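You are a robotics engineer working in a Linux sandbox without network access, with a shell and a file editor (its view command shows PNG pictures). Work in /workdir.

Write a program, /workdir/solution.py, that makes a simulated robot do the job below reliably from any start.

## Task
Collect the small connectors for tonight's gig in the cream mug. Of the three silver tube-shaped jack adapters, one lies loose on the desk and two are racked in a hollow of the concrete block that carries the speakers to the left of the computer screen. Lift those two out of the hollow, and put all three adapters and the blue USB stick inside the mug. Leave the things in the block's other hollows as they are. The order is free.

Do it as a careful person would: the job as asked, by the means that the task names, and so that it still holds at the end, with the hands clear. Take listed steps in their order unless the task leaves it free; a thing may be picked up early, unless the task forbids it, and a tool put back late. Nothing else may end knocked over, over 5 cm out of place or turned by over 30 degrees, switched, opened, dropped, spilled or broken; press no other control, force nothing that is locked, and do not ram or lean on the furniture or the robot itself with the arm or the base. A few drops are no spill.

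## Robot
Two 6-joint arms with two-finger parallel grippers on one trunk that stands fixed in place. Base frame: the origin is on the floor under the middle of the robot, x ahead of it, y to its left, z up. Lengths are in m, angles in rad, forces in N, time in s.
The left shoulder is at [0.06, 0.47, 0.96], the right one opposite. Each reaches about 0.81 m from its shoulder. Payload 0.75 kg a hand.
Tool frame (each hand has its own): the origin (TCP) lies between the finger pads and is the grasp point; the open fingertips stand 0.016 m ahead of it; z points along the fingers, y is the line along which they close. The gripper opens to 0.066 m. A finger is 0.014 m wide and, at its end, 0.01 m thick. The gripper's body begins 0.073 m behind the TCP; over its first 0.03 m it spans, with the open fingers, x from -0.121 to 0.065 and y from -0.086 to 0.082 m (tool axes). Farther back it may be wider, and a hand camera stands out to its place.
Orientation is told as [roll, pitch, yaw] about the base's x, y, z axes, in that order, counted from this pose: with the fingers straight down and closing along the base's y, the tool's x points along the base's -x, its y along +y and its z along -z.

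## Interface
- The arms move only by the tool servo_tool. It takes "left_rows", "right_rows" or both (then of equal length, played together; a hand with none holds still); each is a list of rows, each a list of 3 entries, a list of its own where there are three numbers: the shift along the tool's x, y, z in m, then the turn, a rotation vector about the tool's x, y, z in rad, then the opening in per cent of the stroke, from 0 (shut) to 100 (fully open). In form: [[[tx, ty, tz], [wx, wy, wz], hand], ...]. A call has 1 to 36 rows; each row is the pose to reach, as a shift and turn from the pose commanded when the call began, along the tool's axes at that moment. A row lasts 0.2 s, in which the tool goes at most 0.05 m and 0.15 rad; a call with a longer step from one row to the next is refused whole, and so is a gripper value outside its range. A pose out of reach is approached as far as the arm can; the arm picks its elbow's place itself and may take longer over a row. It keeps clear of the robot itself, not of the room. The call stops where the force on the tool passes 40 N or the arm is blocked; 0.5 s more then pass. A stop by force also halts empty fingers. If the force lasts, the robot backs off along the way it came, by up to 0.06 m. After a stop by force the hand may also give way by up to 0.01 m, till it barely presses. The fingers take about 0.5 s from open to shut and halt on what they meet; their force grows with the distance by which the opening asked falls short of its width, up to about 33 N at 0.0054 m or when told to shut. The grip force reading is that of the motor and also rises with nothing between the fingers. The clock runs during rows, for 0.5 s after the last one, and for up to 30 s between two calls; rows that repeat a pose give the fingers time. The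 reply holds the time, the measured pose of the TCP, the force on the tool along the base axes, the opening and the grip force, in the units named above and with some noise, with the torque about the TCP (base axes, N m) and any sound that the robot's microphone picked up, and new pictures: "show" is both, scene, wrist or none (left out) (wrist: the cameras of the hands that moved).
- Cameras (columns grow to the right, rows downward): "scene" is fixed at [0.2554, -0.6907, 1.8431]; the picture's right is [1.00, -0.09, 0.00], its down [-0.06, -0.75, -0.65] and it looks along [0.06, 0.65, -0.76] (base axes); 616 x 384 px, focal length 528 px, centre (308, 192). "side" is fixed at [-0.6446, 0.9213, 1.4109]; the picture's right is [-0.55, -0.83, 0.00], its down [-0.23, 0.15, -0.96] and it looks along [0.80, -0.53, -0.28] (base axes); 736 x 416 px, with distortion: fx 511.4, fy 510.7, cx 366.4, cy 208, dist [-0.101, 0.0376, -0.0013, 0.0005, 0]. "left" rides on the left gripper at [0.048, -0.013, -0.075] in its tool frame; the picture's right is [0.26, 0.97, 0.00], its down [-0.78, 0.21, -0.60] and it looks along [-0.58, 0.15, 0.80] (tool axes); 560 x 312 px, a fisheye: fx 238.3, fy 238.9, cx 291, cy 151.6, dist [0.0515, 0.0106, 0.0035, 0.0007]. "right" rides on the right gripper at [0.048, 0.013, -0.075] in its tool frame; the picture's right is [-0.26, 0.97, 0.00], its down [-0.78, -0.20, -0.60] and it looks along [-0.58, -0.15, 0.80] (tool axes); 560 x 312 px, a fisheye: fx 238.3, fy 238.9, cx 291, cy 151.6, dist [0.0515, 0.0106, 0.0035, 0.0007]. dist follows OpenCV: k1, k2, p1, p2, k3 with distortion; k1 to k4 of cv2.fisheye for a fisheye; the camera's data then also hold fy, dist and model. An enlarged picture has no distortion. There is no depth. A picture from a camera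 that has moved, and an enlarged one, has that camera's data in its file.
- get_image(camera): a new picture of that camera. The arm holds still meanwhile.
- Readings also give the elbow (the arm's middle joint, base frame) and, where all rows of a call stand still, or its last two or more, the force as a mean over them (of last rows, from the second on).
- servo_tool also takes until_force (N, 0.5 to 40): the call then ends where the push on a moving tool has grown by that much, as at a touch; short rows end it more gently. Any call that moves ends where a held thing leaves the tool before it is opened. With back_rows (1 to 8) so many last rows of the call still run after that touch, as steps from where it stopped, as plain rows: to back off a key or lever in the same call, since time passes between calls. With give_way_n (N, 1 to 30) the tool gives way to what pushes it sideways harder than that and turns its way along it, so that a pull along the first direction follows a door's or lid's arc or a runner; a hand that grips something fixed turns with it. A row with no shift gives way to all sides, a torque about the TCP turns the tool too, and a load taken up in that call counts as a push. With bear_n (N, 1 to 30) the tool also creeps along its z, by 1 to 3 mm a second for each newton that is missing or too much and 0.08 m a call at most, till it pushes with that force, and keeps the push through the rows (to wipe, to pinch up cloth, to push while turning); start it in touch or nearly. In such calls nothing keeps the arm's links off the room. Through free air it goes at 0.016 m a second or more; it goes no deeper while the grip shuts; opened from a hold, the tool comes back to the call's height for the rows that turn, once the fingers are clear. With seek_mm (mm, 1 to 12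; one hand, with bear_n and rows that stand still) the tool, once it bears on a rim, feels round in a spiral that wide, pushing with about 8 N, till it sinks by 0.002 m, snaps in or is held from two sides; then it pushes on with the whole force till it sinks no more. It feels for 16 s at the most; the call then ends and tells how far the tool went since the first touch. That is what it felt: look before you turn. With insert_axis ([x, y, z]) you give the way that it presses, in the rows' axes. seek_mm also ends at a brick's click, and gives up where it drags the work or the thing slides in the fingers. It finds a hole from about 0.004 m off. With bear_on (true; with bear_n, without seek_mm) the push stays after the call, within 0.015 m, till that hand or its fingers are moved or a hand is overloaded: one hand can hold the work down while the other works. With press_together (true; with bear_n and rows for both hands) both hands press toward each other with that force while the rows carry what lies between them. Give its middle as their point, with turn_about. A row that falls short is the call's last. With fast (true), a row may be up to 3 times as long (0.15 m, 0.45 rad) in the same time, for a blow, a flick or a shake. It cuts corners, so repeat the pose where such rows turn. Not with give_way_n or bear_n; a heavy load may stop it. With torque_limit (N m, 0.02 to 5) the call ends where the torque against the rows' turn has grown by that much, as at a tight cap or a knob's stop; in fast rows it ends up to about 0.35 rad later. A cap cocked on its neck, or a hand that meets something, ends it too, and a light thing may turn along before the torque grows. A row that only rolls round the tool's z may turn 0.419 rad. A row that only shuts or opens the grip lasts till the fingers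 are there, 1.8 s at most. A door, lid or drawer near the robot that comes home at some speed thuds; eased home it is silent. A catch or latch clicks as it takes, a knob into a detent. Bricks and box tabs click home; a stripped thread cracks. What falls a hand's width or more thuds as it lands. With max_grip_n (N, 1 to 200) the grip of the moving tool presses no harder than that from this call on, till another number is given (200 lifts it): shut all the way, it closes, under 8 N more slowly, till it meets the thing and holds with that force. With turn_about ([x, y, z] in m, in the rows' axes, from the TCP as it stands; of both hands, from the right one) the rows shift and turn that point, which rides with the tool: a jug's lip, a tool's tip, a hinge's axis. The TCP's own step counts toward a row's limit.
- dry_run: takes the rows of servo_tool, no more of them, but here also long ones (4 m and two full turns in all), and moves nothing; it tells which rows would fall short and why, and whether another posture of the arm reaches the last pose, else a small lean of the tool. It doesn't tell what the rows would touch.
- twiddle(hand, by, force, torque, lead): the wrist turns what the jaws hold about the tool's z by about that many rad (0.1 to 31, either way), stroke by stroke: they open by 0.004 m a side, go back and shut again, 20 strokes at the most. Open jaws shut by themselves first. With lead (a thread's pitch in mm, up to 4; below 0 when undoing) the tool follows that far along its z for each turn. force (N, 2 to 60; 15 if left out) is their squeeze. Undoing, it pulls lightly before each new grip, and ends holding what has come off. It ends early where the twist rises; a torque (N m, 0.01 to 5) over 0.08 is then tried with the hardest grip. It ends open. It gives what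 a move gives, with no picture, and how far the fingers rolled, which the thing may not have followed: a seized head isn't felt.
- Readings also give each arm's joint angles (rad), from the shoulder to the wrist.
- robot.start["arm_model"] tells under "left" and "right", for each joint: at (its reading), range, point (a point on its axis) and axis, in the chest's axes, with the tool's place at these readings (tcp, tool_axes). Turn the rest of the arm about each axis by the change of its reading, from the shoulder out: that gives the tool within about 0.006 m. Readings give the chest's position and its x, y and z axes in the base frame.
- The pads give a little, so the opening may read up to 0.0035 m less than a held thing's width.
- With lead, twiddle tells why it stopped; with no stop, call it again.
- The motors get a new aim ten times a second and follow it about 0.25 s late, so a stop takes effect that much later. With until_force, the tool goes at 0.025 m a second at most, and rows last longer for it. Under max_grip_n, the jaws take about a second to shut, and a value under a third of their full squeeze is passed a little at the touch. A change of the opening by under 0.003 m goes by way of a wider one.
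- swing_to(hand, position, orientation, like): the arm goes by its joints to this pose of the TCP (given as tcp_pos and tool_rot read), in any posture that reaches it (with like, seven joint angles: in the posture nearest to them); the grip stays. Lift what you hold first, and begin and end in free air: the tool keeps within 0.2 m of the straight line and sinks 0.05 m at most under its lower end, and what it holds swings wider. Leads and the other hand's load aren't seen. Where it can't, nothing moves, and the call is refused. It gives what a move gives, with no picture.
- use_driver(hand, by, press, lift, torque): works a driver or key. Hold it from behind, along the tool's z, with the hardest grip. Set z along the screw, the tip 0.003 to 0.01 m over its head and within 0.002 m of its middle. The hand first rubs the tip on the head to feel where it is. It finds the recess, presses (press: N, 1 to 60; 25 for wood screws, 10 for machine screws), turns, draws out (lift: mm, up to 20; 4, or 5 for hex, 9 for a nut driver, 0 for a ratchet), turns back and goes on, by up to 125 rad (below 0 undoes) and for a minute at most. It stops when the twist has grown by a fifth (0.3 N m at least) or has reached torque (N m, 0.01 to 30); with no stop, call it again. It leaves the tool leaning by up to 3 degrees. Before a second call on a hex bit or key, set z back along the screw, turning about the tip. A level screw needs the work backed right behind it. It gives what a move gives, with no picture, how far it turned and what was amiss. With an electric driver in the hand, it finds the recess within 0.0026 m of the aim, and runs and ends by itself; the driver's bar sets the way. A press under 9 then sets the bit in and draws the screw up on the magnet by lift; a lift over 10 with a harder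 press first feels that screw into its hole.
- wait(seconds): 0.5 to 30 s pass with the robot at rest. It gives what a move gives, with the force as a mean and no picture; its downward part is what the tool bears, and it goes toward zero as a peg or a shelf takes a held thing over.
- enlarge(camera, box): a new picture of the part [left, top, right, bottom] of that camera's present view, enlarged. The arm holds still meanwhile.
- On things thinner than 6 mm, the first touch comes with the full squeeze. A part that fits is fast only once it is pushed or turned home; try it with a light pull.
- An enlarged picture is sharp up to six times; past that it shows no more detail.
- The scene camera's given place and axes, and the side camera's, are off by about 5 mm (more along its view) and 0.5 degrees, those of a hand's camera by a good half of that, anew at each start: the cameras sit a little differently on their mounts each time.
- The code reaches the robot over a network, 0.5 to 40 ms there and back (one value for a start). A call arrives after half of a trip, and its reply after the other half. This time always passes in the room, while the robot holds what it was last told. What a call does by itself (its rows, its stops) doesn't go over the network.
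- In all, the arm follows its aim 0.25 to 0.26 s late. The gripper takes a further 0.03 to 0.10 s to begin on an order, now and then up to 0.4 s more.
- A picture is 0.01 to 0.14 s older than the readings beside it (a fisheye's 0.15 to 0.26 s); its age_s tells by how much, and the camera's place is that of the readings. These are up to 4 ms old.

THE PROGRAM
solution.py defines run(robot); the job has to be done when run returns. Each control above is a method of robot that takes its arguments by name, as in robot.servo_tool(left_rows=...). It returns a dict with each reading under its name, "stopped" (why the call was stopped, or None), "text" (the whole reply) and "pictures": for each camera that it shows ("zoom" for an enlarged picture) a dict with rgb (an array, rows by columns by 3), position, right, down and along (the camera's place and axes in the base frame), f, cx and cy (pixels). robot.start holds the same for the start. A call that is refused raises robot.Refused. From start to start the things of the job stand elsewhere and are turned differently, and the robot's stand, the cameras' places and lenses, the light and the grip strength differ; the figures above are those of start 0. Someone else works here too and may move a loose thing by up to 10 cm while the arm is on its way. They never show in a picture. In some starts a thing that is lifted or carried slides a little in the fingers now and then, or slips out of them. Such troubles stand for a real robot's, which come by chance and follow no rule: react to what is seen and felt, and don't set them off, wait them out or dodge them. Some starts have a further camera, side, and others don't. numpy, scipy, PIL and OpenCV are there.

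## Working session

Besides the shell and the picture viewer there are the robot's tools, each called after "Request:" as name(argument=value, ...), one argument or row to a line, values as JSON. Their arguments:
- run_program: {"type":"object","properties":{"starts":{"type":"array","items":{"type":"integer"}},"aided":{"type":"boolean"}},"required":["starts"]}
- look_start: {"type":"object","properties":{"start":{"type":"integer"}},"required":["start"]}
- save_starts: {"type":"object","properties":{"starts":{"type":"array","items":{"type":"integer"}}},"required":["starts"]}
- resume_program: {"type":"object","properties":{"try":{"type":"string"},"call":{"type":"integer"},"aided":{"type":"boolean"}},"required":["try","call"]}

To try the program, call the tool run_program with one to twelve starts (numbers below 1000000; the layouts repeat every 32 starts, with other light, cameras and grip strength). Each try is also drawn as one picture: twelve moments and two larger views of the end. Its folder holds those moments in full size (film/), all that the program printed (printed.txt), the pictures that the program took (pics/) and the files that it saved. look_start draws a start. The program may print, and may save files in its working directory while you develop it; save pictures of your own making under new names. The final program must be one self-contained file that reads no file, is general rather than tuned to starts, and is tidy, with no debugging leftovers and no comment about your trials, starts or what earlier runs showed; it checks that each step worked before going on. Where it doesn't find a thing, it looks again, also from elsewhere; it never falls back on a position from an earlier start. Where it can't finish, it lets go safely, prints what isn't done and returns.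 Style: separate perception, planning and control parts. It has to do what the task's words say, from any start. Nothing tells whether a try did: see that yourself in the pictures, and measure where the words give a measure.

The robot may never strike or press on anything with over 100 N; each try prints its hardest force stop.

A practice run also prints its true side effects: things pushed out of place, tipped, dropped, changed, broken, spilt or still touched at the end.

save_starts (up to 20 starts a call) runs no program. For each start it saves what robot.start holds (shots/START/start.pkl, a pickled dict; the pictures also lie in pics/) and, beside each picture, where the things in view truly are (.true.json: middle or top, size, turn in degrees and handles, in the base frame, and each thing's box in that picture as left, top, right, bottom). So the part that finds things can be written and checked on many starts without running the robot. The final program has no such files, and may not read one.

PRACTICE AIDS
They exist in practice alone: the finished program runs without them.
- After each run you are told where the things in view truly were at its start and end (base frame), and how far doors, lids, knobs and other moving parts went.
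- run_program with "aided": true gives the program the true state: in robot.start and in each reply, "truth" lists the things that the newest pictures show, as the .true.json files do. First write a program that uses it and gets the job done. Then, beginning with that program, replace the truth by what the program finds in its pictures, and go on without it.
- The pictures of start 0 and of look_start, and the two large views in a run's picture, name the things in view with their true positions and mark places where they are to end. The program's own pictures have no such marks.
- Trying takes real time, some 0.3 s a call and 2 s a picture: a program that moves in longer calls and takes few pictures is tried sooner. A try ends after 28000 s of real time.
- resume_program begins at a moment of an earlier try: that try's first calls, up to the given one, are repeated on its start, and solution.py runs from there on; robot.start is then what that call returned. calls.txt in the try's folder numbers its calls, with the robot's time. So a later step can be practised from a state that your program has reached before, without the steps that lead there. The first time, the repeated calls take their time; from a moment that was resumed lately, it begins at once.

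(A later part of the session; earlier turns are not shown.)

```bash
cd /workdir && cat src/40_planning.py
```

```text
# =============================================================================
# Planning
# =============================================================================

class Room:
    """The workplace as last seen: the block with the furniture round it, the desk and the mug."""

    def __init__(self, block, mug=None):
        self.block, self.mug = block, mug

    def with_mug_shifted(self, shift):
        return Room(self.block, shifted(self.mug, shift))

    @property
    def frame(self):
        return level_pose(self.block[:3, 3], heading_of(self.block[:3, 0]) - BLOCK_SKEW)

    @property
    def desk(self):
        """The desk's level, as the block and the mug tell it."""
        return np.mean([self.block[2, 3] + DESK_LEVEL] + ([] if self.mug is None else [self.mug[2, 3]]))

    def spot(self, ahead, left):
        return np.r_[place(self.frame, (ahead, left, 0))[:2], self.desk]

    def from_furniture(self, points, pieces=FURNITURE):
        local = place(inverse(self.frame), points)
        return np.min([box_distance(local @ turn(skew * Z), *corners) for skew, *corners in pieces], axis=0)

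    def from_mug(self, points):
        if self.mug is None:
            return np.ones(points.shape[:-1])
        local = place(inverse(self.mug), points)
        body = corner_distance(np.linalg.norm(local[..., :2], axis=-1) - MUG_RADIUS, local[..., 2] - MUG_HEIGHT)
        return np.minimum(body, box_distance(local, *HANDLE_BOX))

    def near_clearance(self, points):
        """The gap to the mug, or to the furniture, whose place is known less well."""
        return min(self.from_mug(points).min(), self.from_furniture(points).min() - 0.012)

    def travel_clearance(self, points):
        """The gap to the furniture and to a mug that may stand anywhere on the desk."""
        return min(points[:, 2].min() - self.desk - MUG_HEIGHT, self.from_furniture(points).min())

    def in_sight(self, camera, points):
        lines = np.linspace(points, camera, 30)
        return min(self.from_mug(lines).min(), self.from_furniture(lines).min()) > 0

    def on_desk(self, points):
        """Whether points are well within the desk's edges."""
        ahead, left, _ = place(inverse(self.frame), points).T
        return ahead.min() > DESK_CORNER[0] + 0.025 and left.max() < DESK_CORNER[1] - 0.015


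# --- reach and routes --------------------------------------------------------

EASY_LOW = np.array([-2.8, -1.6, 0.72, -2.9, 0.2, -2.9])      # joint angles that leave room for corrections
EASY_HIGH = np.array([2.8, 1.15, 2.9, 2.9, 2.05, 2.9])
DETOURS = (     # how far the shoulder goes up and the elbow in
    (0, 0), (0.1, 0), (0.2, 0), (0.2, 0.2), (0.35, 0.1), (0.35, 0.35), (0.5, 0), (0.5, 0.3))


def within_reach(tool, side="left"):
    joints = joint_angles(tool, side)
    return joints is not None and (joints > EASY_LOW).all() and (joints < EASY_HIGH).all()


def strain(*tools):
    """A cost for a stretched arm, whose friction reads as a force on the hand."""
    return (max(1.0 - min(joint_angles(tool)[2] for tool in tools), 0) / 0.2) ** 2


def arm_cloud(joints, hand, side="left"):
    """Points of the forearm and of a hand, given in its tool frame."""
    elbow, wrist, tool = arm_points(joints, side)
    return np.vstack([place(tool, hand), around(np.linspace(wrist, elbow, 6), 0.04)])


def cloud_at(tool, hand, side="left"):
    return arm_cloud(joint_angles(tool, side), hand, side)


def backed(tool, distance):
    return tool @ pose(-distance * Z)


def lowest(tool, points):
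    return place(tool, points)[:, 2].min()


def backed_up_to(tool, hand, level):
    """The pose drawn back along the fingers until all of the hand is above a level."""
    return backed(tool, max(level - lowest(tool, hand), 0) / -tool[2, 2])


def joint_line(start, end):
    """Joint angles from start to end, close enough for one row each."""
    count = int(np.abs(end - start) @ [0.5, 0.4, 0.35, 0.2, 0.2, 0.15] / 0.05) + 3
    return np.linspace(start, end, count + 1)


def plan_route(room, start, goal, hand, side="left"):
    """Joint angles from start to goal, with as small a detour as keeps the arm clear."""
    line = joint_line(start, goal)
    arch = np.sin(np.linspace(0, np.pi, len(line)))
    routes = []
    for up, inward in DETOURS:
        route = line + np.outer(arch, [0, -up, inward, 0, 0, 0])
        gaps = np.array([room.travel_clearance(arm_cloud(joints, hand, side)) for joints in route])
        spare = (gaps - np.linspace(*np.minimum(gaps[[0, -1]], 0.035), len(line))).min()
        if spare > -0.004:
            return route
        routes.append((spare, route))
    spare, route = max(routes, key=lambda pair: pair[0])
    if spare < -0.02:
        raise Setback("there is no free route")
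    return route


def plan_view(room, spot, round_by=0.0, side="left"):
    """A hand pose from which the camera looks steeply down on a spot; round_by turns it round the spot."""
    hand, towards = hand_points(STROKE), heading_of(spot - SHOULDER[side]) + round_by
    options = lattice(span(-75, 75, 15) * DEG, span(30, 100, 10) * DEG, (0.24, 0.3))
    for swing, dip, distance in sorted(options, key=lambda o: 0.5 * abs(o[0]) + abs(o[1] - 90 * DEG) + o[2]):
        axes = pointing(towards + swing, dip)
        tool = pose(spot - distance * axes @ FREE_SIGHT, axes) @ pose(-CAMERA)
        if (within_reach(tool, side) and room.travel_clearance(cloud_at(tool, hand, side)) > 0.03
                and room.from_furniture(np.linspace(place(tool, CAMERA), spot, 20)[:-3]).min() > 0):
            return tool
    return None


# --- on the desk -------------------------------------------------------------

TRAVEL_HEIGHT = MUG_HEIGHT + 0.03
EASY_COST = 3.0     # a grasp that costs more is an awkward one


@dataclasses.dataclass
class Grasp:
    """The hand's pose in the frame of a connector or of the block, its opening, the room it has and its cost."""
    tool: np.ndarray
    opening: float
    gap: float
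    cost: float


def cheapest(grasps):
    return min(filter(None, grasps), key=lambda grasp: grasp.cost, default=None)


def stand_off(tool, hand):
    """Where the approach to a grasp on the desk begins."""
    return backed_up_to(tool, hand, lowest(tool, hand) + TRAVEL_HEIGHT)


def approach_gap(room, tool, hand, least=-np.inf):
    """The narrowest gap on the approach to a grasp; the check ends at the first one under least."""
    gap = np.inf
    for step in straight_line(tool, stand_off(tool, hand), 0.025, first=True):
        gap = min(gap, room.near_clearance(cloud_at(step, hand)) if within_reach(step) else -1)
        if gap <= least:
            break
    return gap


@functools.cache
def grasp_options(shape):
    """Ways to take a lying connector: cost, hand's axes, place along it and opening, best first.

    A skewed grasp turns the connector as the fingers close; in a leaning one a finger stands higher.
    """
    skew, grip, play, back, dip, lean = lattice(span(-45, 45, 15) * DEG, shape.grips, (0.018, 0.01), (0, np.pi),
                                                span(60, 130, 5) * DEG, span(-16, 16, 4) * DEG).T
    opening = shape.width / np.cos(skew) + 0.012 * np.abs(np.tan(skew)) + play
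    axes = (turn(np.outer(skew, Z)) @ turn(np.outer(lean, X))
            @ turn(np.outer(back, Z)) @ turn(np.outer(np.pi / 2 + dip, Y)))
    costs = (1.5 * np.abs(skew) + 3 * skew ** 2 + 30 * np.abs(grip - grip[0]) + 40 * (play[0] - play)
             + 0.7 * np.arccos(-(axes @ unit(TIP - CAMERA))[:, 2]) ** 2 + 0.3 * np.arccos(-axes[:, 2, 2])
             + ((shape.width + 0.01) * lean / (0.35 * shape.height)) ** 2)
    return [(costs[i], axes[i], grip[i], opening[i]) for i in np.argsort(costs)]


def plan_desk_grasp(room, connector, most=np.inf):
    """A grasp along the fingers, as square and as well seen as the room allows; None if all cost too much."""
    desk, best = connector.ground(), None
    for cost, axes, grip, opening in grasp_options(connector.shape):
        if cost >= most:
            break
        hand = hand_points(opening)
        tool = connector.pose @ pose(grip * X, axes) @ pose(-TIP)
        tool = backed(tool, (desk - lowest(tool, fingers(opening))) / -tool[2, 2])
        ends = tool, stand_off(tool, hand)
        if lowest(tool, HAND_BODY) < desk + 0.008 or not all(map(within_reach, ends)):
            continue
        cost += strain(*ends)
        if cost < most:
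            least = max(0.016 - 0.007 * np.sqrt(most - cost), 0)
            gap = approach_gap(room, tool, hand, least)
            if gap > least:
                most = cost + (max(0.016 - gap, 0) / 0.007) ** 2
                best = Grasp(inverse(connector.pose) @ tool, opening, gap, most)
    return best


def is_square(shape, opening):
    """Whether fingers that are this far apart hold such a connector across its body."""
    return opening < shape.width + 0.005


def as_held(connector, hand, opening):
    """A lying connector in the tool frame, once the fingers have centred and perhaps squared it."""
    if not is_square(connector.shape, opening):
        held = connector.seen_from(hand)
        return Item(held.shape, shifted(held.pose, -held.middle()[1] * Y))
    along = unit(np.cross(hand[:3, 1], Z))
    along *= np.sign(along @ connector.pose[:3, 0])
    grip = place(hand, TIP)
    start = grip - along * ((grip - connector.at(0)) @ connector.pose[:3, 0])
    lying = level_pose(np.r_[start[:2], connector.pose[2, 3]], heading_of(along))
    return Item(connector.shape, lying).seen_from(hand)


def plan_put_down(room, tool, hand):
    """Where to bring a held connector down on a free part of the desk, at about its present slant."""
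    spots = [room.spot(-0.19, left) for left in (-0.03, -0.13, -0.25)]
    spot = max(spots, key=lambda spot: min(room.from_mug(spot), 0.09))
    dip = np.clip(np.arccos(-tool[2, 0]), 65 * DEG, 110 * DEG)
    sides = [heading_of(spot - SHOULDER["left"]) + swing * DEG for swing in (0, 45, -45, 90, -90)]
    options = [backed_up_to(hand_at(spot, dip, side), hand, room.desk) for side in sides]
    return max(options, key=lambda option: min(approach_gap(room, option, hand), 0.02))


# --- in the mug --------------------------------------------------------------

RELEASE_PLAY = 0.005
MUG_ROOM = MUG_BORE - 0.0065    # the radius within which hand and connector may go down
MUG_KEEP_FREE = 0.035           # the height that the connectors in the mug may take up


def mug_entries(hand, held, dips, guarded):
    """For each dip, the hand's pose that takes the held connector deepest into a mug, and that depth.

    The pose counts from the mug's foot. Out to the guarded radius, the hand stays over the rim.
    """
    centres = lattice(*[span(-0.03, 0.03, 0.002)] * 2)
    for dip in dips:
        axes = pointing(0, dip)
        points, load = hand @ axes.T, held.points() @ axes.T
        radii = np.linalg.norm(points[:, :2] - centres[:, None], axis=-1)
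        rims = np.where((radii > MUG_ROOM) & (radii < guarded), points[:, 2], 1).min(1) - 0.008
        rims = np.minimum(rims, load[:, 2].min() + MUG_HEIGHT - MUG_KEEP_FREE)
        best = np.argmax(rims - 0.05 * np.linalg.norm(centres - load[:, :2].mean(0), axis=1))
        depth = rims[best] - load[:, 2].mean()
        if depth > 0.004:
            yield pose(-np.r_[centres[best], rims[best] - MUG_HEIGHT], axes), depth


def plan_release(room, hand, held, start):
    """The hand's pose for letting go, as a shift from the mug's foot.

    A far mug is reached only with a flat hand, whose body then sinks beside it.
    """
    towards = heading_of(room.mug[:3, 3] - SHOULDER["left"])
    for dips, guarded in ((span(40, 130, 10), np.inf), (span(20, 160, 5), MUG_RADIUS + 0.02)):
        entries, options = mug_entries(hand, held, dips * DEG, guarded), []
        for (entry, depth), swing in itertools.product(entries, span(-180, 170, 10) * DEG):
            entry = level_pose((0, 0, 0), towards + swing) @ entry
            way = way_into_mug(room.mug, entry, hand)
            if all(map(within_reach, way)):
                body = place(way[-1], HAND_BODY)
                gap = min(room.from_furniture(cloud_at(step, hand)).min() for step in way)
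                if gap > 0.012 and room.from_mug(body).min() > 0.007 and body[:, 2].min() > room.desk + 0.025:
                    options.append((-40 * depth + 0.2 * np.abs(joint_angles(way[0]) - start).sum()
                                    + 100 * max(0.03 - gap, 0) + strain(*way), entry))
        if options:
            return min(options, key=lambda option: option[0])[1]
    raise Setback("the hand cannot get into the mug")


def way_into_mug(mug, entry, hand):
    """The poses on the way into the mug: in view of it, just over its rim, and inside."""
    inside, rim = shifted(entry, mug[:3, 3]), mug[2, 3] + MUG_HEIGHT
    over = shifted(inside, (rim + 0.012 - lowest(inside, hand)) * Z)
    return backed_up_to(over, hand, rim + 0.05), over, inside


# --- sliding the mug ---------------------------------------------------------

PINCH_OPENING = 0.026


def plan_pinch(room, shift, start):
    """The hand's pose with its pads round the mug's wall, for sliding it by a shift; or None.

    The pose counts from the mug's foot.
    """
    hand, options = hand_points(PINCH_OPENING), []
    behind_pads = hand[hand[:, 2] < -0.017]
    for bearing, side, dip in lattice(span(45, 315, 15), (-90, 90), span(50, 130, 10)) * DEG:
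        outward = heading_of(room.mug[:3, 0]) + bearing
        entry = hand_at(turn(outward * Z) @ X * (MUG_RADIUS + MUG_BORE) / 2, dip, outward + side, TIP / 3)
        entry = shifted(entry, (MUG_HEIGHT + 0.006 - lowest(entry, behind_pads)) * Z)
        way = [step for mug in (room.mug, shifted(room.mug, shift)) for step in way_into_mug(mug, entry, hand)]
        if all(map(within_reach, way)) and min(room.from_furniture(cloud_at(step, hand)).min() for step in way) > 0.02:
            travel = np.abs(joint_angles(way[0]) - start).sum()
            options.append((3 * np.cos(dip) ** 2 + 0.2 * travel + strain(*way), entry))
    return min(options, key=lambda option: option[0], default=(0, None))[1]


def plan_mug_shift(room, connector, others, start):
    """The least shift of the mug, past the other connectors, that frees a good grasp; None if none is of use."""
    lying, body = np.vstack([item.points(0.01) for item in (connector, *others)]), np.vstack([MUG_OUTLINE, HANDLE_LOOP])

    def gaps(shift):
        moved = room.with_mug_shifted(shift)
        return np.array([moved.from_mug(lying).min(), moved.from_furniture(place(moved.mug, body)).min()])

    least = np.minimum(gaps(np.zeros(3)), (0.006, 0.02)) - 0.001
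    shifts = [shift for shift in sorted(lattice(*[span(-0.1, 0.1, 0.02)] * 2, [0]), key=np.linalg.norm)
              if room.on_desk(place(room.mug, MUG_OUTLINE) + shift)
              and all((gaps(share * shift) > least).all() for share in span(0.1, 1, 0.1))]
    ideal = plan_desk_grasp(Room(room.block), connector)
    for dearer, shift in itertools.product((1, 2.2), shifts) if ideal else ():
        if plan_desk_grasp(room.with_mug_shifted(shift), connector, ideal.cost + dearer):
            if not shift.any():
                return None
            if plan_pinch(room, shift, start) is not None:
                return shift
    return None


# --- in the hollow (poses in the block's frame) ------------------------------

def block_clearance(points):
    """The room that points in the block's frame have at the adapters' hollow.

    A gap in front of the block counts threefold, since nothing has to slide along there.
    """
    inside, before = -box_distance(points, *HOLLOW_ROOM), -3 * points[..., 0]
    both = np.hypot(np.maximum(inside, 0), np.maximum(before, 0))
    return np.where(both > 0, both, np.maximum(inside, before))


def hand_at(spot, dip, yaw=0.0, point=HEEL):
    """The pose that brings a point of the hand, its heel unless told otherwise, to a spot."""
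    return pose(spot, pointing(yaw, dip)) @ pose(-point)


AMPLE_GAP = 0.003


def raised(tool, hand):
    """The pose, lifted off the hollow's floor as far as its roof allows."""
    points = place(tool, hand)
    top = points[points[:, 0] > 0, 2].max(initial=0)
    return shifted(tool, np.clip(HOLLOW_ROOM[1][2] - AMPLE_GAP - top, 0, 0.008) * Z)


def best_slant(room, spots, costs, point, opening, dips, best_dip, least_gap, play=lambda yaw: 1, held=None):
    """Choose a spot for a point of the hand, and a dip and yaw that leave the fingers room.

    play(yaw) is their gap to what lies between them. Gives the grasp, or None.
    """
    hand = np.vstack([fingers(opening), HAND_BODY[::3]] + ([held.points(0.005)] if held else [])) - point
    grasps = []
    for dip, yaw in lattice(dips, span(-20, 20, 2) * DEG):
        tool = room.block @ hand_at(spots[0], dip, yaw, point)
        if within_reach(tool):
            points = hand @ pointing(yaw, dip).T
            near = points[points[:, 0] + spots[:, 0].max() > -AMPLE_GAP]
            gaps = np.minimum(block_clearance(spots[:, None] + near).min(1, initial=1), play(yaw))
            awkward = 1.5 * abs(yaw) + abs(dip - best_dip) + strain(tool) / 2
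            totals = costs + 600 * np.maximum(AMPLE_GAP - gaps, 0) + awkward
            choice = np.where(gaps > least_gap, totals, np.inf).argmin()
            if gaps[choice] > least_gap:
                grasps.append(Grasp(hand_at(spots[choice], dip, yaw, point), opening, gaps[choice], totals[choice]))
    return cheapest(grasps)


def plan_barrel_grasp(room, face):
    """The pose from which the fingers sink round the barrel with this face, or None if they cannot get there."""
    bite, aside = lattice(span(0.012, 0.006, -0.003), span(-0.004, 0.004, 0.001)).T
    spots = np.column_stack([face[0] + bite, face[1] + aside, np.full_like(bite, HOLLOW_FLOOR + AMPLE_GAP)])
    costs = 6000 * (bite.max() - bite) ** 2 + 40 * np.abs(aside)
    options = []
    for opening in (0.024, 0.02, 0.017):
        def play(yaw):
            return (opening - ADAPTER.width) / 2 - np.maximum(np.abs(aside), np.abs(aside - bite * np.tan(yaw)))

        options.append(best_slant(room, spots, costs, HEEL, opening, span(0, 24, 3) * DEG, 18 * DEG, 0.002, play))
    return cheapest(options)


def is_handy(room, face):
    """Whether the fingers can get at a barrel face even if it lies a little deeper and nearer to the wall."""
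    return plan_barrel_grasp(room, face + (0.002, np.copysign(0.001, face[1]), 0)) is not None


def first_to_grasp(room, faces):
    """The first of these barrel faces that the fingers can get at, with its grasp; or None, None."""
    for face in faces:
        grasp = plan_barrel_grasp(room, face)
        if grasp:
            return face, grasp
    return None, None


WAY_OUT = np.array([(0.005, -0.016), (-0.125, -0.069)])     # the heel's way past the recorder, over the bare desk


# --- the shim ----------------------------------------------------------------

SHIM_OPENING = 0.04
SHIM_HOLDS = {      # each hand's pose in the shim's frame
    "right": hand_at((0.022, 0, -0.006), 40 * DEG),
    "left": hand_at((SHIM.length - 0.02, 0, -0.001), 0, np.pi, TIP)}
MEETINGS = [        # the shim's poses for changing hands
    pose((0.33, -0.07, 1.1), turn(heading * DEG * Z) @ turn(-rise * DEG * Y)) for heading, rise in ((90, 6), (100, 0))]
MOST_RAKED = 0.064      # how far the shim's end may come to the front without its middle leaving the shelf
OVERHANG = 0.0105       # how far a barrel may stand over the hollow's edge
PIN_TOP = AXIS_HEIGHT + ADAPTER.plug_width / 2


def stretch(tool):
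    """How much farther a pose takes the right wrist from its shoulder than the arm works well."""
    return max(np.linalg.norm(place(tool, -WRIST_TO_TCP * Z) - SHOULDER["right"]) - 0.558, 0)


def plan_rake(shim, home):
    """The shut right hand's pose just behind the shim's end and its way to the front; None if that is of no use."""
    way = min(MOST_RAKED - np.linalg.norm((shim - home)[:2, 3]), 0.032)
    if way < 0.015 or stretch(shim @ SHIM_HOLDS["right"]) < 0.028:
        return None
    starts = [shim @ hand_at((0.02, -0.026, -SHIM.height / 2), dip, yaw)
              for dip, yaw in lattice(span(40, 26, -2), (-75, -60)) * DEG]
    start = min(starts, key=stretch)
    if stretch(start) > 0.036:
        raise Setback("the shim is out of reach")
    return start, (way + 0.012) * shim[:3, 1] * [1, 1, 0]


def plan_shim_grip(shim):
    """The right hand's pose at the lying shim's end, in its frame. If need be it is skewed; the grip turns the shim."""
    heel = place(SHIM_HOLDS["right"], HEEL) + 0.004 * Z
    grips = [hand_at(heel, 40 * DEG, yaw) for yaw in span(0, -27, -3) * DEG]
    return min(grips, key=lambda grip: max(stretch(shim @ grip), 0.014))


def plan_shim_return(home):
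    """The pose for laying the shim back: as near to the one it had as the right hand reaches with ease."""
    nearer = unit((SHOULDER["right"] - home[:3, 3]) * [1, 1, 0])
    middle = SHIM.length / 2 * X
    options = [(np.hypot(angle, 13 * shift), shifted(home @ level_pose(middle, angle) @ pose(-middle), shift * nearer))
               for angle, shift in lattice(span(0, -22, -2) * DEG, span(0, 0.033, 0.003))]
    return min(options, key=lambda option: option[0] + 10 * stretch(option[1] @ SHIM_HOLDS["right"]))[1]


def plan_stroke(room, held, opening, face):
    """The hand's poses with the shim high and low over an adapter, on its barrel's far edge, and drawn to the front.

    The tip goes in high, since the shim may pivot in the fingers. An adapter too close to a wall for the
    fingers is drawn over the edge of the hollow.
    """
    tip, beyond = place(held.pose, -SHIM.height / 2 * Z), span(0.014, 0.005, -0.001)
    spots = [face[0] + ADAPTER.body_length, np.clip(face[1], -0.029, 0.029), PIN_TOP] + np.outer(beyond, X)
    costs, pitch = 3 * ((beyond[0] - beyond) / 0.008) ** 2, np.arcsin(-held.pose[0, 0])
    high, low, down = (best_slant(room, spots + height * Z, costs, tip, opening, span(-8, 26, 1) * DEG,
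                                  slope * DEG - pitch, 0.001, held=held)
                       for height, slope in ((0.018, 3), (0.008, 20), (0, 20)))
    if low is None or down is None:
        raise Setback("the shim does not reach the adapter")
    goal = 0.006 if face[0] > 0.03 or is_handy(room, np.r_[0.01, face[1:]]) else -OVERHANG
    return (high or low).tool, low.tool, shifted(down.tool, -0.003 * Z), shifted(down.tool, (goal - face[0], 0, -0.005))
```

```bash
cd /workdir && cat src/10_geometry.py
```

```text
"""Collect three jack adapters and a USB stick in the mug.

The left arm does the work. Its readings are a few degrees off, so every close
move is steered by the hand camera, against the outline of a known shape.
An adapter that lies too deep in the hollow for the fingers is first drawn
forward with the wooden shim, which the right arm fetches and puts back.
A mug that crowds a connector is slid aside, and back at the end.
The parts are: geometry, perception, planning, control and the job itself.
Lengths are in m, angles in rad; a pose is a 4 x 4 matrix.
"""
import contextlib
import dataclasses
import functools
import itertools

import cv2
import numpy as np
from scipy.spatial.transform import Rotation


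class Setback(Exception):
    """A step did not work, but may when it is tried again."""


# =============================================================================
# Geometry: poses, the arm, and the shapes of the hand and of the things
# =============================================================================

X, Y, Z = np.eye(3)
DEG = np.pi / 180
FINGERS_DOWN = np.diag([-1.0, 1.0, -1.0])


def unit(vector):
    return vector / np.linalg.norm(vector, axis=-1, keepdims=True)


def turn(vector):
    return Rotation.from_rotvec(vector).as_matrix()


def turn_vector(rotation):
    return Rotation.from_matrix(rotation).as_rotvec()


def pose(position=(0, 0, 0), rotation=np.eye(3)):
    matrix = np.eye(4)
    matrix[:3, :3], matrix[:3, 3] = rotation, position
    return matrix


def nudge(change):
    """The pose for six numbers: a shift and a rotation vector."""
    return pose(change[:3], turn(change[3:6]))


def level_pose(position, heading):
    return pose(position, turn(heading * Z))


def inverse(matrix):
    return pose(-matrix[:3, 3] @ matrix[:3, :3], matrix[:3, :3].T)


def place(matrix, points):
    return np.asarray(points) @ matrix[:3, :3].T + matrix[:3, 3]


def shifted(matrix, shift):
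    return pose(shift) @ matrix


def heading_of(vector):
    return np.arctan2(vector[1], vector[0])


def pointing(heading, dip, roll=0.0):
    """Tool axes with the fingers along a heading, dipped below the level.

    At roll 0 the fingers close sideways and the camera hangs below them.
    """
    return turn(heading * Z) @ turn((np.pi / 2 + dip) * Y) @ turn(roll * Z)


def straight_line(start, end, step, angle_step=None, first=False):
    """Poses from just after start, or with first from start itself, up to end."""
    shift, twist = end[:3, 3] - start[:3, 3], turn_vector(start[:3, :3].T @ end[:3, :3])
    count = int(max(np.linalg.norm(shift) / step, np.linalg.norm(twist) / (angle_step or 4 * step))) + 1
    return [pose(start[:3, 3] + share * shift, start[:3, :3] @ turn(share * twist))
            for share in np.linspace(0, 1, count + 1)[0 if first else 1:]]


def lattice(*axes):
    return np.stack(np.meshgrid(*axes, indexing="ij"), -1).reshape(-1, len(axes))


def span(low, high, step):
    return np.linspace(low, high, int(round((high - low) / step)) + 1)


def around(points, distance):
    """Six points round each of these."""
    return (points[:, None] + distance * np.array([X, Y, Z, -X, -Y, -Z])).reshape(-1, 3)


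def run_lengths(curve):
    return np.r_[0, np.cumsum(np.linalg.norm(np.diff(curve, axis=0), axis=1))]


def resampled(values, curve, step):
    """Values that belong to the points of a curve, taken at even steps along it."""
    run = run_lengths(curve)
    return np.column_stack([np.interp(np.arange(0, run[-1], step), run, column) for column in values.T])


def box_points(low, high, step):
    """Points all over the faces of a box; step is one length, or one for each axis."""
    counts = (np.subtract(high, low) / step).astype(int) + 2
    points = lattice(*map(np.linspace, low, high, counts))
    return points[((points == low) | (points == high)).any(1)]


def corner_distance(*beyond):
    """The signed distance from a solid, given how far a point is beyond each of its faces."""
    beyond = np.array(np.broadcast_arrays(*beyond))
    return np.linalg.norm(np.maximum(beyond, 0), axis=0) + np.minimum(beyond.max(0), 0)


def box_distance(points, low, high):
    return corner_distance(*np.moveaxis(np.maximum(low - points, points - high), -1, 0))


def circle(radius, height=0.0, count=48):
    angle = np.arange(count) * 2 * np.pi / count
    return np.column_stack([radius * np.cos(angle), radius * np.sin(angle), height + 0 * angle])


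# --- the arm -----------------------------------------------------------------

SHOULDER = {"left": np.array([0.06, 0.47, 0.96]), "right": np.array([0.06, -0.47, 0.96])}
UPPER_ARM = np.array([0.0596, 0.0, 0.3])
FOREARM = 0.3
WRIST_TO_TCP = 0.1997
JOINT_LOW = np.array([-3.054, -1.815, 0.035, -3.054, -1.833, -3.054])
JOINT_HIGH = np.array([3.054, 1.222, 3.107, 3.054, 2.199, 3.054])


def arm_points(joints, side="left"):
    """The elbow, the wrist and the tool pose for six joint angles."""
    upper = turn(-joints[0] * Z) @ turn(joints[1] * Y)
    fore = upper @ turn(joints[2] * Y)
    tool = fore @ turn(-joints[3] * Z) @ turn(joints[4] * Y) @ turn(-joints[5] * Z)
    elbow = SHOULDER[side] + upper @ UPPER_ARM
    wrist = elbow + FOREARM * fore[:, 2]
    return elbow, wrist, pose(wrist + WRIST_TO_TCP * tool[:, 2], tool)


def tool_pose(joints, side="left"):
    return arm_points(joints, side)[2]


def joint_angles(tool, side="left"):
    """The joint angles of the elbow-up posture for a tool pose, or None."""
    wrist = tool[:3, 3] - WRIST_TO_TCP * tool[:3, 2] - SHOULDER[side]
    upper = np.linalg.norm(UPPER_ARM)
    cosine = (wrist @ wrist - upper ** 2 - FOREARM ** 2) / (2 * upper * FOREARM)
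    if abs(cosine) > 1:
        return None
    bend, crank = np.arccos(cosine), np.arctan2(UPPER_ARM[0], UPPER_ARM[2])
    lean = (np.arctan2(np.hypot(*wrist[:2]), wrist[2])
            - np.arctan2(FOREARM * np.sin(bend), upper + FOREARM * cosine))
    heading = heading_of(wrist)
    rest = (turn(heading * Z) @ turn((lean + bend) * Y)).T @ tool[:3, :3]
    return np.array([-heading, lean - crank, bend + crank, -np.arctan2(rest[1, 2], rest[0, 2]),
                     np.arccos(np.clip(rest[2, 2], -1, 1)), -np.arctan2(rest[2, 1], -rest[2, 0])])


# --- the hand (tool frame) ---------------------------------------------------

STROKE = 0.066
TIP = np.array([0.0, 0.0, 0.016])           # midway between the fingertips
HEEL = TIP + 0.007 * X                      # the tips' edge on the camera's side
CAMERA = np.array([0.048, -0.013, -0.075])
FREE_SIGHT = unit(np.array([-0.27, 0.06, 0.96]))    # the middle of what it sees past the fingers
HAND_BODY = np.vstack([
    box_points((-0.022, -0.082, -0.103), (0.022, 0.082, -0.073), 0.02),     # the fingers' rail
    box_points((-0.121, -0.025, -0.135), (-0.03, 0.025, -0.09), 0.02),      # the bracket
    box_points((0.02, -0.028, -0.095), (0.066, 0.002, -0.068), 0.02),       # the camera
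    *[circle(0.038, -back, 10) for back in (0.12, 0.15, 0.18, 0.21)]])      # the wrist
FINGER = np.vstack([        # the room that a finger needs, with y counted from its inner face
    box_points((-0.007, 0, -0.016), (0.007, 0.01, 0.016), (0.02, 0.03, 0.003)),
    box_points((-0.0083, 0, -0.021), (0.0083, 0.0163, -0.016), (0.02, 0.03, 0.003)),
    box_points((-0.0183, 0, -0.042), (0.0156, 0.0242, -0.021), (0.02, 0.03, 0.003)),
    box_points((-0.028, 0, -0.073), (0.027, 0.028, -0.042), (0.02, 0.03, 0.016))])


def fingers(opening):
    return np.vstack([(FINGER + opening / 2 * Y) * [1, side, 1] for side in (1, -1)])


def hand_points(opening):
    return np.vstack([fingers(opening), HAND_BODY])


def finger_edge(back, opening, finger, camera_side, outer):
    """Points on one of the four long edges that a finger shows, so far back from its tip."""
    back = np.asarray(back, float)
    x = 0.0093 + 0.195 * back if camera_side else -0.0007 - 0.365 * back
    y = 0.0003 + 0.442 * back if outer else -0.0002 + 0.098 * back
    return TIP + np.column_stack([x, finger * (opening / 2 + y), -back])


def finger_hull(opening, finger):
    """Points round all that a finger hides."""
    back = span(0, 0.054, 0.003)
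    edges = [finger_edge(back, opening, finger, *kind) for kind in itertools.product((True, False), repeat=2)]
    root = lattice((-0.0272, 0.0275), (0.007, 0.017, 0.027), (-0.045, -0.05, -0.055))
    foot = lattice((-0.0237, 0.0183), (0.008, 0.027), (-0.062, -0.071))
    return np.vstack(edges + [(np.vstack([root, foot]) + opening / 2 * Y) * [1, finger, 1]])


# --- the block (its frame: x into the hollows, y to the left, z up; the origin
#     is on the floor of the leftmost hollow, in the middle of its mouth) ------

HOLLOWS = ((0.0, 0.0407), (-0.1082, 0.0425), (-0.2173, 0.0412))     # middle, half width
HOLLOW_HEIGHT = 0.0498
HOLLOW_FILLET = 0.0167
HOLLOW_FLOOR = 0.0008
HOLLOW_ROOM = ((-1, -0.0415, HOLLOW_FLOOR), (1, 0.0415, 0.0486))    # what the leftmost one leaves the fingers
BLOCK_SIDES = (-0.305, 0.0916)
BLOCK_FOOT, BLOCK_TOP = -0.022, 0.070


def hollow_outline(middle, half_width, step=0.003):
    """The mouth of a hollow, as a closed run of points."""
    corners = []
    for quarter, (left, up) in enumerate(((1, 1), (-1, 1), (-1, -1), (1, -1))):
        angle = np.linspace(quarter, quarter + 1, 12) * np.pi / 2
        centre = np.array([left * (half_width - HOLLOW_FILLET), up * (HOLLOW_HEIGHT / 2 - HOLLOW_FILLET)])
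        corners.append(centre + HOLLOW_FILLET * np.column_stack([np.cos(angle), np.sin(angle)]))
    loop = np.vstack(corners + corners[:1])[:49] + [middle, HOLLOW_HEIGHT / 2]
    return np.insert(resampled(loop, loop, step), 0, 0, axis=1)


def in_hollow(points):
    """How far points in the block's frame are inside the nearest hollow's walls."""
    up = np.abs(points[..., 2] - HOLLOW_HEIGHT / 2) - HOLLOW_HEIGHT / 2 + HOLLOW_FILLET
    return np.max([HOLLOW_FILLET - corner_distance(np.abs(points[..., 1] - middle) - half_width + HOLLOW_FILLET, up)
                   for middle, half_width in HOLLOWS], axis=0)


# --- the workplace (its frame: the block's origin, turned square to the desk) -

BLOCK_SKEW = 28 * DEG
DESK_LEVEL = -0.194
DESK_CORNER = (-0.283, 0.098)       # its front left one
FURNITURE = (       # turn, low corner, high corner
    (BLOCK_SKEW, (0.0, BLOCK_SIDES[0], BLOCK_FOOT), (0.3, BLOCK_SIDES[1], 0.8)),    # block and speakers
    (0.0, (0.0, -1.5, -0.05), (0.5, 0.11, -0.015)),                                 # shelf
    (0.0, (0.0, 0.07, -0.2), (0.5, 0.11, -0.02)),                                   # its side
    (0.0, (0.19, -1.5, -0.05), (0.5, -0.2, 0.8)),                                   # screen
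    (12 * DEG, (-0.085, -0.013, -0.2), (0.02, 0.09, -0.098)),                       # recorder
    (0.0, (-0.085, -1.5, -0.2), (0.2, -0.355, -0.13)),                              # audio interface
    (0.0, (-0.205, -1.5, -0.2), (0.0, -0.52, -0.17)))                               # keyboard


# --- the mug (its frame: x towards the handle, the origin under its middle) ---

MUG_HEIGHT, MUG_RADIUS, MUG_BORE = 0.095, 0.039, 0.0355
HANDLE_BOX = ((0.0, -0.009, 0.018), (0.078, 0.009, 0.088))
MUG_OUTLINE = np.vstack([circle(MUG_RADIUS, height) for height in (0, MUG_HEIGHT)])
HANDLE_LOOP = np.array([(0.05, 0, 0.08), (0.06, 0, 0.078), (0.068, 0, 0.07), (0.072, 0, 0.056), (0.068, 0, 0.042)])


# --- the connectors (frame: x along the thing, z up; the origin is in the
#     middle of the blunt end) -------------------------------------------------

@dataclasses.dataclass(frozen=True)
class Shape:
    """A thick body with a thin plug."""
    name: str
    length: float
    body_length: float
    width: float
    height: float
    plug_width: float
    grips: tuple        # where along it the fingers may take it, best first
    blue: bool

    def parts(self):
        """The body's and the plug's box."""
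        body, plug = np.array([0, self.width, self.height]) / 2, np.array([0, self.plug_width, self.height / 2]) / 2
        return (-body, body + self.body_length * X), (self.body_length * X - plug, plug + self.length * X)

    def points(self, step=0.02):
        return np.vstack([box_points(low, high, (step, 0.02, 0.02)) for low, high in self.parts()])


ADAPTER = Shape("jack adapter", 0.048, 0.018, 0.0125, 0.0113, 0.0064, (0.01,), False)
STICK = Shape("USB stick", 0.052, 0.040, 0.018, 0.009, 0.012, (0.021, 0.012, 0.029), True)
SHIM = Shape("wooden shim", 0.13, 0.13, 0.018, 0.003, 0.0, (), False)
AXIS_HEIGHT = HOLLOW_FLOOR + ADAPTER.height / 2      # of an adapter in the hollow
BARREL_RADIUS, SOCKET_RADIUS = 0.006, 0.0018


@dataclasses.dataclass
class Item:
    shape: Shape
    pose: np.ndarray

    def points(self, step=0.02):
        return place(self.pose, self.shape.points(step))

    def at(self, along):
        return place(self.pose, along * X)

    def middle(self):
        return self.at(self.shape.length / 2)

    def ground(self):
        """The level on which it lies."""
        return self.pose[2, 3] - self.shape.height / 2

    def seen_from(self, frame):
        return Item(self.shape, inverse(frame) @ self.pose)


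def ring(radius, first=0.0, last=2 * np.pi, count=32):
    """Points of a circle round the x axis, counted from the top."""
    angle = np.linspace(first, last, count, endpoint=False) + (last - first) / count / 2
    return radius * np.column_stack([0 * angle, np.sin(angle), np.cos(angle)])
```

```bash
cd /workdir && sed -n 1,420p src/60_job.py; cat dev/tr.py
```

```text
# =============================================================================
# The job
# =============================================================================

PARKED = pose((0.2, -0.55, 1.15), FINGERS_DOWN)
CALIBRATION_POSES = [pose((0.3, 0.55, 1.1), pointing(heading * DEG, dip * DEG))
                     for heading, dip in ((55, 28), (75, 40), (30, 60))]
SURVEY_POSES = [pose(position, pointing(heading * DEG, 25 * DEG)) for position, heading in
                (((0.33, 0.25, 1.08), 10), ((0.33, 0.45, 1.08), 15), ((0.3, 0.1, 1.1), 25), ((0.33, 0.65, 1.1), 10))]
DESK_SPOTS = (      # in the workplace's frame: ahead, left, and how far round the spot to look from
    (-0.15, -0.19, 0), (-0.17, -0.03, 0), (-0.06, -0.13, 0.5), (-0.18, -0.33, 0), (-0.06, -0.28, -0.5),
    (-0.15, -0.19, 0.9), (-0.15, -0.19, -0.9))
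BEFORE_HOLLOW = (-0.13, 0, 0.05)
HOLLOW_VIEWPOINTS = ((-0.06, 0.038, 0.03), (-0.06, -0.033, 0.03), (-0.055, 0.0, 0.02))
SHELF_SPOTS = ((0.07, -0.47, 0), (0.07, -0.47, 0.6), (0.07, -0.33, 0), (0.07, -0.62, 0))
BEHIND_SHIM = np.array([-0.08, 0, 0.043])      # how a viewpoint shifts when the hand holds the shim
OVER_SHIM = hand_at((0.03, 0, 0.015), 42 * DEG, -55 * DEG)      # in the shim's frame
MOST_RAKES = 4
MOST_LOANS = 3
MOST_STROKES = 5
SIGHT_DEPTH = 0.038     # with the fingers deeper in, the camera is too close to the block
MOST_TRIES = 5


class Job:
    def __init__(self, robot):
        self.robot = robot
        self.arm = Arm(robot, "left")
        self.eyes = Eyes(robot, self.arm)
        self.helper = Eyes(robot, Arm(robot, "right"))
        self.room = None
        self.mug_known = False
        self.mug_offset = np.zeros(3)       # how far the hand has slid it
        self.way_out = None
        self.wanted = {ADAPTER: 3, STICK: 1}
        self.left_racked = 0
        self.loans = MOST_LOANS             # how often the shim may still be borrowed
        self.shim_home = None
        self.shim_borrowed = False

    # --- the order of work ---------------------------------------------------

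    def run(self):
        preparations = self.park_other_arm, self.calibrate, self.locate_block, self.locate_mug
        if all(self.persist(step) for step in preparations):
            self.collect()
            self.tidy_up()
        self.persist(self.stand_clear)
        self.report()

    def report(self):
        missing = ", ".join(f"{count} x {shape.name}" for shape, count in self.wanted.items() if count)
        print(f"Not seen to go into the mug: {missing}." if missing else "All four connectors are in the mug.")
        if self.left_racked:
            print(f"Still in the hollow, out of the fingers' reach: {self.left_racked} x {ADAPTER.name}.")
        if self.shim_borrowed:
            print("The wooden shim was not seen back on the shelf.")
        if not (self.mug_known and self.mug_in_place()):
            print("The mug was not seen standing in its place.")

    def collect(self):
        """Empty the hollow and the desk; go round again for what has gone astray."""
        sources = [self.fetch_racked] + [functools.partial(self.fetch_loose, shape) for shape in self.wanted]
        for _ in range(3):
            for fetch in sources:
                for _ in range(MOST_TRIES):
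                    self.persist(fetch)
                    if not self.arm.held:
                        break
                    shape = self.arm.held.shape
                    fit = shape in self.wanted and is_square(shape, self.arm.opening)
                    self.persist(self.deliver if fit else self.put_down)
                    if self.arm.held:
                        return
            if not any(self.wanted.values()):
                return

    def tidy_up(self):
        """Empty the hand, slide the mug back, and look whether it still stands."""
        if self.arm.held:
            self.persist(self.put_down)
        if not self.mug_in_place():
            self.persist(lambda: self.slide_mug(-self.mug_offset))
        self.mug_known = False
        self.persist(self.locate_mug)

    def persist(self, step):
        """Try a step until it works, and tell whether it did."""
        for _ in range(MOST_TRIES):
            try:
                step()
                return True
            except (Setback, self.robot.Refused) as setback:
                print(f"Setback: {setback}")
                with contextlib.suppress(Setback, self.robot.Refused):
                    self.back_out()
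        return False

    def back_out(self):
        if self.way_out:
            self.way_out()
            self.way_out = None

    def go(self, target):
        self.back_out()
        self.arm.travel(target, self.room)

    def grip(self, connector, frame=np.eye(4)):
        """Shut the fingers on a connector whose pose is given in that frame."""
        before = self.arm.opening
        if not self.arm.feels_something():
            self.arm.set_opening(before)
            raise Setback(f"the fingers did not get the {connector.shape.name}")
        self.arm.held = as_held(connector, inverse(frame) @ self.arm.tool, self.arm.opening)

    # --- getting ready, and ending -------------------------------------------

    def park_other_arm(self):
        self.helper.arm.travel(PARKED)

    def calibrate(self):
        for tool in CALIBRATION_POSES:
            self.arm.travel(tool)
            self.arm.set_opening(STROKE)
            self.eyes.mount = np.eye(4)
            round_tips = lattice((-0.015, 0.015), (-0.04, 0.04), (0, -0.015))
            views = [self.eyes.look(), self.eyes.look_closely(place(self.arm.tool, TIP + round_tips))]
            self.arm.set_opening(0.022)
            views.append(self.eyes.look_closely(place(self.arm.tool, TIP + 0.6 * round_tips)))
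            self.eyes.mount, merit = find_mount(views)
            if merit > 0.55:
                return
        raise Setback("the camera does not make out the fingers")

    def locate_block(self):
        for tool in SURVEY_POSES:
            self.arm.travel(tool)
            self.arm.set_opening(STROKE)
            block, merit = find_block(self.eyes.look())
            if merit > 0.76:
                self.room = Room(block)
                return
        raise Setback("the concrete block was not found")

    def put_down(self):
        """Lay what the hand holds on a free part of the desk."""
        self.back_out()
        if self.arm.held:
            hand = self.arm.hand()
            tool = plan_put_down(self.room, self.arm.tool, hand)
            self.go(stand_off(tool, hand))
            self.way_out = self.rise
            self.arm.move(backed_up_to(tool, hand, self.room.desk + 0.02), 0.1, 0.003)
            self.arm.touch_down(0.06)
            self.arm.release(self.arm.opening + 0.015)

    def stand_clear(self):
        self.go(SURVEY_POSES[0])

    # --- the hollow ----------------------------------------------------------

    def fetch_racked(self):
        """Take an adapter out of the hollow; one that the fingers cannot get at is pulled forward first."""
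        while self.wanted[ADAPTER] and not self.arm.held:
            faces = self.look_into_hollow()
            face, grasp = first_to_grasp(self.room, faces)
            self.left_racked = 0 if grasp else len(faces)
            if grasp:
                self.take_barrel(face, grasp)
            elif faces and self.loans:
                self.use_shim()
            else:
                return

    def sight_block(self):
        block, merit = follow_block(self.eyes.look(), self.room.block)
        if merit < 0.6:
            raise Setback("the block's hollows were not recognised")
        self.room.block = self.eyes.wide.block = block

    def steer(self, target, within=0.001):
        """Bring the hand to a pose in the block's frame, by eye."""
        for _ in range(3):
            self.arm.move(self.room.block @ target, 0.025)
            if place(target, HEEL)[0] > SIGHT_DEPTH:
                return
            self.sight_block()
            if np.linalg.norm(place(self.arm.tool, TIP) - place(self.room.block @ target, TIP)) < within:
                return

    def in_block_frame(self):
        return inverse(self.room.block) @ self.arm.tool

    def draw_back(self, depth=-0.05):
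        """Lift the fingers a little and draw them straight back until the heel is at that depth."""
        here = self.in_block_frame()
        way = place(here, HEEL)[0] - depth
        if way > 0:
            self.arm.move(self.room.block @ shifted(here, (-min(way, 0.006), 0, 0.002)), within=0.003)
            self.arm.move(self.room.block @ shifted(here, (-way, 0, 0.005)), within=0.003)

    def viewpoint(self, heel, dip):
        """A pose for looking into the hollow. With the shim the hand stands back and lifts its tip out of the view."""
        return self.room.block @ (hand_at(BEHIND_SHIM + heel, dip - 4 * DEG) if self.arm.held else hand_at(heel, dip))

    def leave_hollow(self):
        """Draw the hand out and to the right, so that an adapter is not carried over the recorder's buttons."""
        here = self.in_block_frame()
        depth, aside, _ = place(here, HEEL)
        if self.arm.held and self.arm.held.shape == SHIM:
            self.draw_back(BEHIND_SHIM[0] - 0.05)
            self.arm.move(self.viewpoint(BEFORE_HOLLOW, 25 * DEG), 0.2, 0.01)
            return
        if self.arm.held and depth > -0.03:
            self.draw_back(WAY_OUT[0, 0])
            shift = min(WAY_OUT[0, 0] - depth, -0.002), WAY_OUT[0, 1] - aside, 0.005
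            self.arm.move(self.room.block @ shifted(here, shift), within=0.0015)
        else:
            self.draw_back()
        self.arm.move(self.room.block @ hand_at(np.r_[WAY_OUT[1], 0.025], 20 * DEG), 0.2, 0.01)

    def look_into_hollow(self):
        """The faces of the adapters in the hollow, those nearest to the way out first."""
        if self.way_out == self.leave_hollow:
            self.draw_back((BEHIND_SHIM[0] if self.arm.held else 0) - 0.05)
        else:
            self.go(self.viewpoint(BEFORE_HOLLOW, 25 * DEG))
            self.sight_block()
            self.way_out = self.leave_hollow
        if not self.arm.held:
            self.arm.set_opening(STROKE)
        views = []
        for heel in HOLLOW_VIEWPOINTS:
            self.arm.move(self.viewpoint(heel, 20 * DEG), 0.1, 0.004)
            if self.arm.held:
                self.sight_held_shim()
            self.sight_block()
            views.append(self.eyes.look_closely(place(self.room.block, 1.15 * MOUTHS[0])))
            views[-1].block = self.room.block
        faces = [face for merit, face in find_barrel_faces(views) if merit > (0.36 if self.arm.held else 0.42)]
        return sorted(faces, key=lambda face: face[0] + face[1] / 2)

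    def enter(self, target, lead, face):
        """Steer along the hollow to just above a pose, halting with the leading point before the mouth and a deep face.

        The way begins a little nearer to the middle, away from the mouth's edge.
        """
        above, (depth, aside, _) = raised(target, self.arm.hand()), place(target, lead)
        self.steer(shifted(above, (min(face[0], 0) - 0.012 - depth, np.clip(-aside, -0.003, 0.003), 0)), 0.002)
        if face[0] > 0.018:
            self.steer(shifted(above, (face[0] - 0.008 - depth) * X), 0.002)
        self.steer(above, 0.002)

    def take_barrel(self, face, grasp):
        self.arm.set_opening(grasp.opening)
        self.enter(grasp.tool, HEEL, face)
        self.arm.press(self.room.block @ shifted(grasp.tool, -AMPLE_GAP * Z))
        self.grip(Item(ADAPTER, pose(np.r_[face[:2], AXIS_HEIGHT])), self.room.block)

    # --- the shim ------------------------------------------------------------

    def use_shim(self):
        """Borrow the shim from the shelf, which only the right hand reaches, for one adapter; then put it back."""
        lend, give_back = (functools.partial(self.pass_shim, *pair, itertools.cycle(MEETINGS))
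                           for pair in ((self.helper, self.eyes), (self.eyes, self.helper)))
        self.go(backed(MEETINGS[0] @ SHIM_HOLDS["left"], 0.12))
        if self.persist(self.take_shim) and self.persist(lend):
            self.loans -= 1
            self.persist(self.pull_forward)
        else:
            self.loans = 0
        if self.arm.held:
            self.persist(give_back)
        if self.helper.arm.held:
            self.persist(self.lay_shim_back)
        self.persist(self.park_other_arm)

    def sight_shim(self, eyes, guess, leeway):
        """The shim's pose near a guess, from an enlarged picture."""
        eyes.look(past_load=True)
        shim, merit = follow_shim(eyes.look_closely(around(place(guess, SHIM.points()), leeway)), guess, leeway)
        if merit < 0.7:
            raise Setback("the shim is not where it was")
        return shim

    def sight_held_shim(self):
        shim, merit = fit_held_shim(self.eyes.look(past_load=True), self.arm.tool @ self.arm.held.pose)
        if merit < 0.4:
            raise Setback("the shim was not made out in the fingers")
        self.arm.held = Item(SHIM, inverse(self.arm.tool) @ shim)

    def search_shim(self):
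        eyes, arm = self.helper, self.helper.arm
        for ahead, left, round_by in SHELF_SPOTS:
            spot = place(self.room.frame, (ahead, left, BLOCK_FOOT))
            tool = plan_view(self.room, spot, round_by, arm.side)
            if tool is not None:
                arm.travel(tool, self.room)
                arm.set_opening(STROKE)
                shim, merit = find_shim(eyes.look(), spot, 0.12)
                if merit > 0.7:
                    return shim
        raise Setback("no shim was found on the shelf")

    def take_shim(self):
        """Grip the shim's end by its edges; if the hand cannot get square to it, rake the shim nearer first."""
        arm, shim = self.helper.arm, self.stand_before_shim(self.search_shim(), OVER_SHIM)
        if self.shim_home is None:
            self.shim_home = shim
        for _ in range(MOST_RAKES):
            rake = plan_rake(shim, self.shim_home)
            if not rake:
                break
            start, way = rake
            self.land(start, 0)
            arm.bear_down(way)
            self.back_out()
            shim = self.stand_before_shim(shifted(shim, 0.5 * way), OVER_SHIM)
        shim = self.stand_before_shim(shim, plan_shim_grip(shim))
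        hold = plan_shim_grip(shim)
        arm.move(backed(shim @ hold, 0.06), within=0.002)
        shim, _ = fit_shim(self.helper.look(), shim, [0.004] * 3 + [0.005] * 3)
        self.land(shim @ hold, SHIM_OPENING)
        arm.set_opening(SHIM.width + 0.008)
        arm.bear_down()
        self.grip_shim(arm)
        self.shim_borrowed = True
        self.back_out()

    def stand_before_shim(self, shim, tool):
        """Look at the shim from where the way to a pose in its frame begins."""
        self.helper.arm.travel(backed(shim @ tool, 0.11), self.room)
        self.helper.arm.set_opening(STROKE)
        return self.sight_shim(self.helper, shim, 0.03)

    def land(self, tool, opening):
        """Bring the right hand down on the shelf."""
        arm, self.way_out = self.helper.arm, self.leave_shelf
        arm.set_opening(opening)
        arm.move(shifted(tool, 0.016 * Z), within=0.0015)
        arm.touch_down(0.05)

    def grip_shim(self, arm):
        if not arm.feels_something() or abs(arm.opening - SHIM.width) > 0.004:
            arm.set_opening(SHIM_OPENING)
            raise Setback("the fingers did not get the shim")
        arm.held = Item(SHIM, inverse(SHIM_HOLDS[arm.side]))

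    def leave_shelf(self):
        arm = self.helper.arm
        arm.move(shifted(arm.tool, 0.01 * Z), 0.025, 0.005)
        arm.move(shifted(backed(arm.tool, 0.04), 0.03 * Z), 0.1, 0.01)

    def pass_shim(self, giver, taker, meetings):
        """Hand the shim over in the air: the giver holds it out, and the taker steers round its free end."""
        if not giver.arm.held:
            raise Setback("the shim is lost")
        arm, hold, shim = taker.arm, SHIM_HOLDS[taker.arm.side], next(meetings)
        self.back_out()
        arm.travel(backed(shim @ hold, 0.12), self.room)
        arm.set_opening(STROKE)
        giver.arm.travel(shim @ inverse(giver.arm.held.pose), self.room)
        self.way_out = functools.partial(arm.move, arm.tool, 0.1, 0.01)
        for distance, leeway in ((0.07, 0.036), (0.035, 0.009), (0, 0.009)):
            arm.move(backed(shim @ hold, distance), within=0.0015)
            shim = self.sight_shim(taker, shim, leeway)
        arm.move(shim @ hold)
        self.grip_shim(arm)
        self.way_out = None
        giver.arm.release(SHIM_OPENING)
        giver.arm.move(backed(giver.arm.tool, 0.1), 0.1, 0.01)

    def pull_forward(self):
        """Stroke the nearest adapter to the front with the shim, until the fingers can get at one."""
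        for _ in range(MOST_STROKES):
            faces = self.look_into_hollow() if self.arm.held else []
            if not faces or any(is_handy(self.room, face) for face in faces):
                return
            high, low, down, drawn = plan_stroke(self.room, self.arm.held, self.arm.opening, faces[0])
            self.enter(high, self.arm.held.at(0), faces[0])
            self.steer(low, 0.002)
            self.arm.press(self.room.block @ down)
            self.arm.press(self.room.block @ drawn, 0.025)
            self.arm.move(self.room.block @ shifted(drawn, (0.002, 0, 0.013)), within=0.002)

    def lay_shim_back(self):
        arm, shim = self.helper.arm, plan_shim_return(self.shim_home)
        if arm.held:
            tool = shim @ SHIM_HOLDS[arm.side]
            arm.travel(shifted(backed(tool, 0.07), 0.02 * Z), self.room)
            self.land(shifted(tool, 0.008 * Z), 0)
            arm.release(0.03)
            self.back_out()
        self.stand_before_shim(shim, OVER_SHIM)
        self.shim_borrowed = False

    # --- the desk ------------------------------------------------------------

    def desk_views(self, spots):
        """Look at these spots of the desk one after the other: yields the spot and the picture."""
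        for ahead, left, round_by in spots:
            spot = self.room.spot(ahead, left)
            tool = plan_view(self.room, spot, round_by)
            if tool is not None:
                self.go(tool)
                if not self.arm.held:
                    self.arm.set_opening(STROKE)
                yield spot, self.eyes.look()

    def search(self, shape):
        """A connector of this shape on the desk, or None. One look will do if none is missing."""
        self.locate_mug()
        missing = self.wanted[shape] > (self.left_racked if shape == ADAPTER else 0)
        for spot, view in self.desk_views(DESK_SPOTS if missing else DESK_SPOTS[:1]):
            self.note_mug(view)
            for merit, guess in find_connectors(view, shape, spot, 0.16, 0.0015, count=4):
                middle = guess.middle()
                if merit > 0.24 and self.room.on_desk(middle) and self.room.in_sight(view.camera[:3, 3], middle):
exec(open('/workdir/dev/load.py').read())
SHAPES={True:STICK,False:ADAPTER,**{x.name:x for x in(STICK,ADAPTER,SHIM)}}
class Run:
    def __init__(s,run):
        s.dir=sorted(glob.glob(f'/workdir/runs/{run}*'))[0]; d=pickle.load(open(s.dir+'/data.pkl','rb')); s.pics=d['pics']; s.log=d['log']
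    def __getitem__(s,i):
        p=s.pics[i]; h=p['held'] and Item(SHAPES[p['held'][0]],p['held'][1])
        v=View(dict(p,rgb=cv2.imdecode(p['rgb'],1)),p['hand'],p['opening'],p['mount'],h); v.p=p; v.block=p['block']; v.mug=p['mug']; return v
    def calls(s,a,b,frame=np.eye(4),point=HEEL,side='left'):
        for i in range(a,b+1):
            n,r=s.log[i-1]
            if 'left_tcp_pos' not in r: continue
            T=inverse(frame)@readpose(r,side)
            print(i,n[:5],'t%.1f'%r['time'],(place(T,point)*1e3).round(1),hd(T),np.round(r[side+'_force']),'op %.1f g %.0f'%(r[side+'_opening']*1e3,r[side+'_gripper_force']))
def hd(T):
    z=T[:3,2]; y=T[:3,1]; h=heading_of(np.cross(y,Z)); f=np.array([np.cos(h),np.sin(h),0])
    return 'h%.0f d%.0f l%.0f'%(h/DEG,np.arctan2(-z[2],z@f)/DEG,np.arcsin(y[2])/DEG)
```

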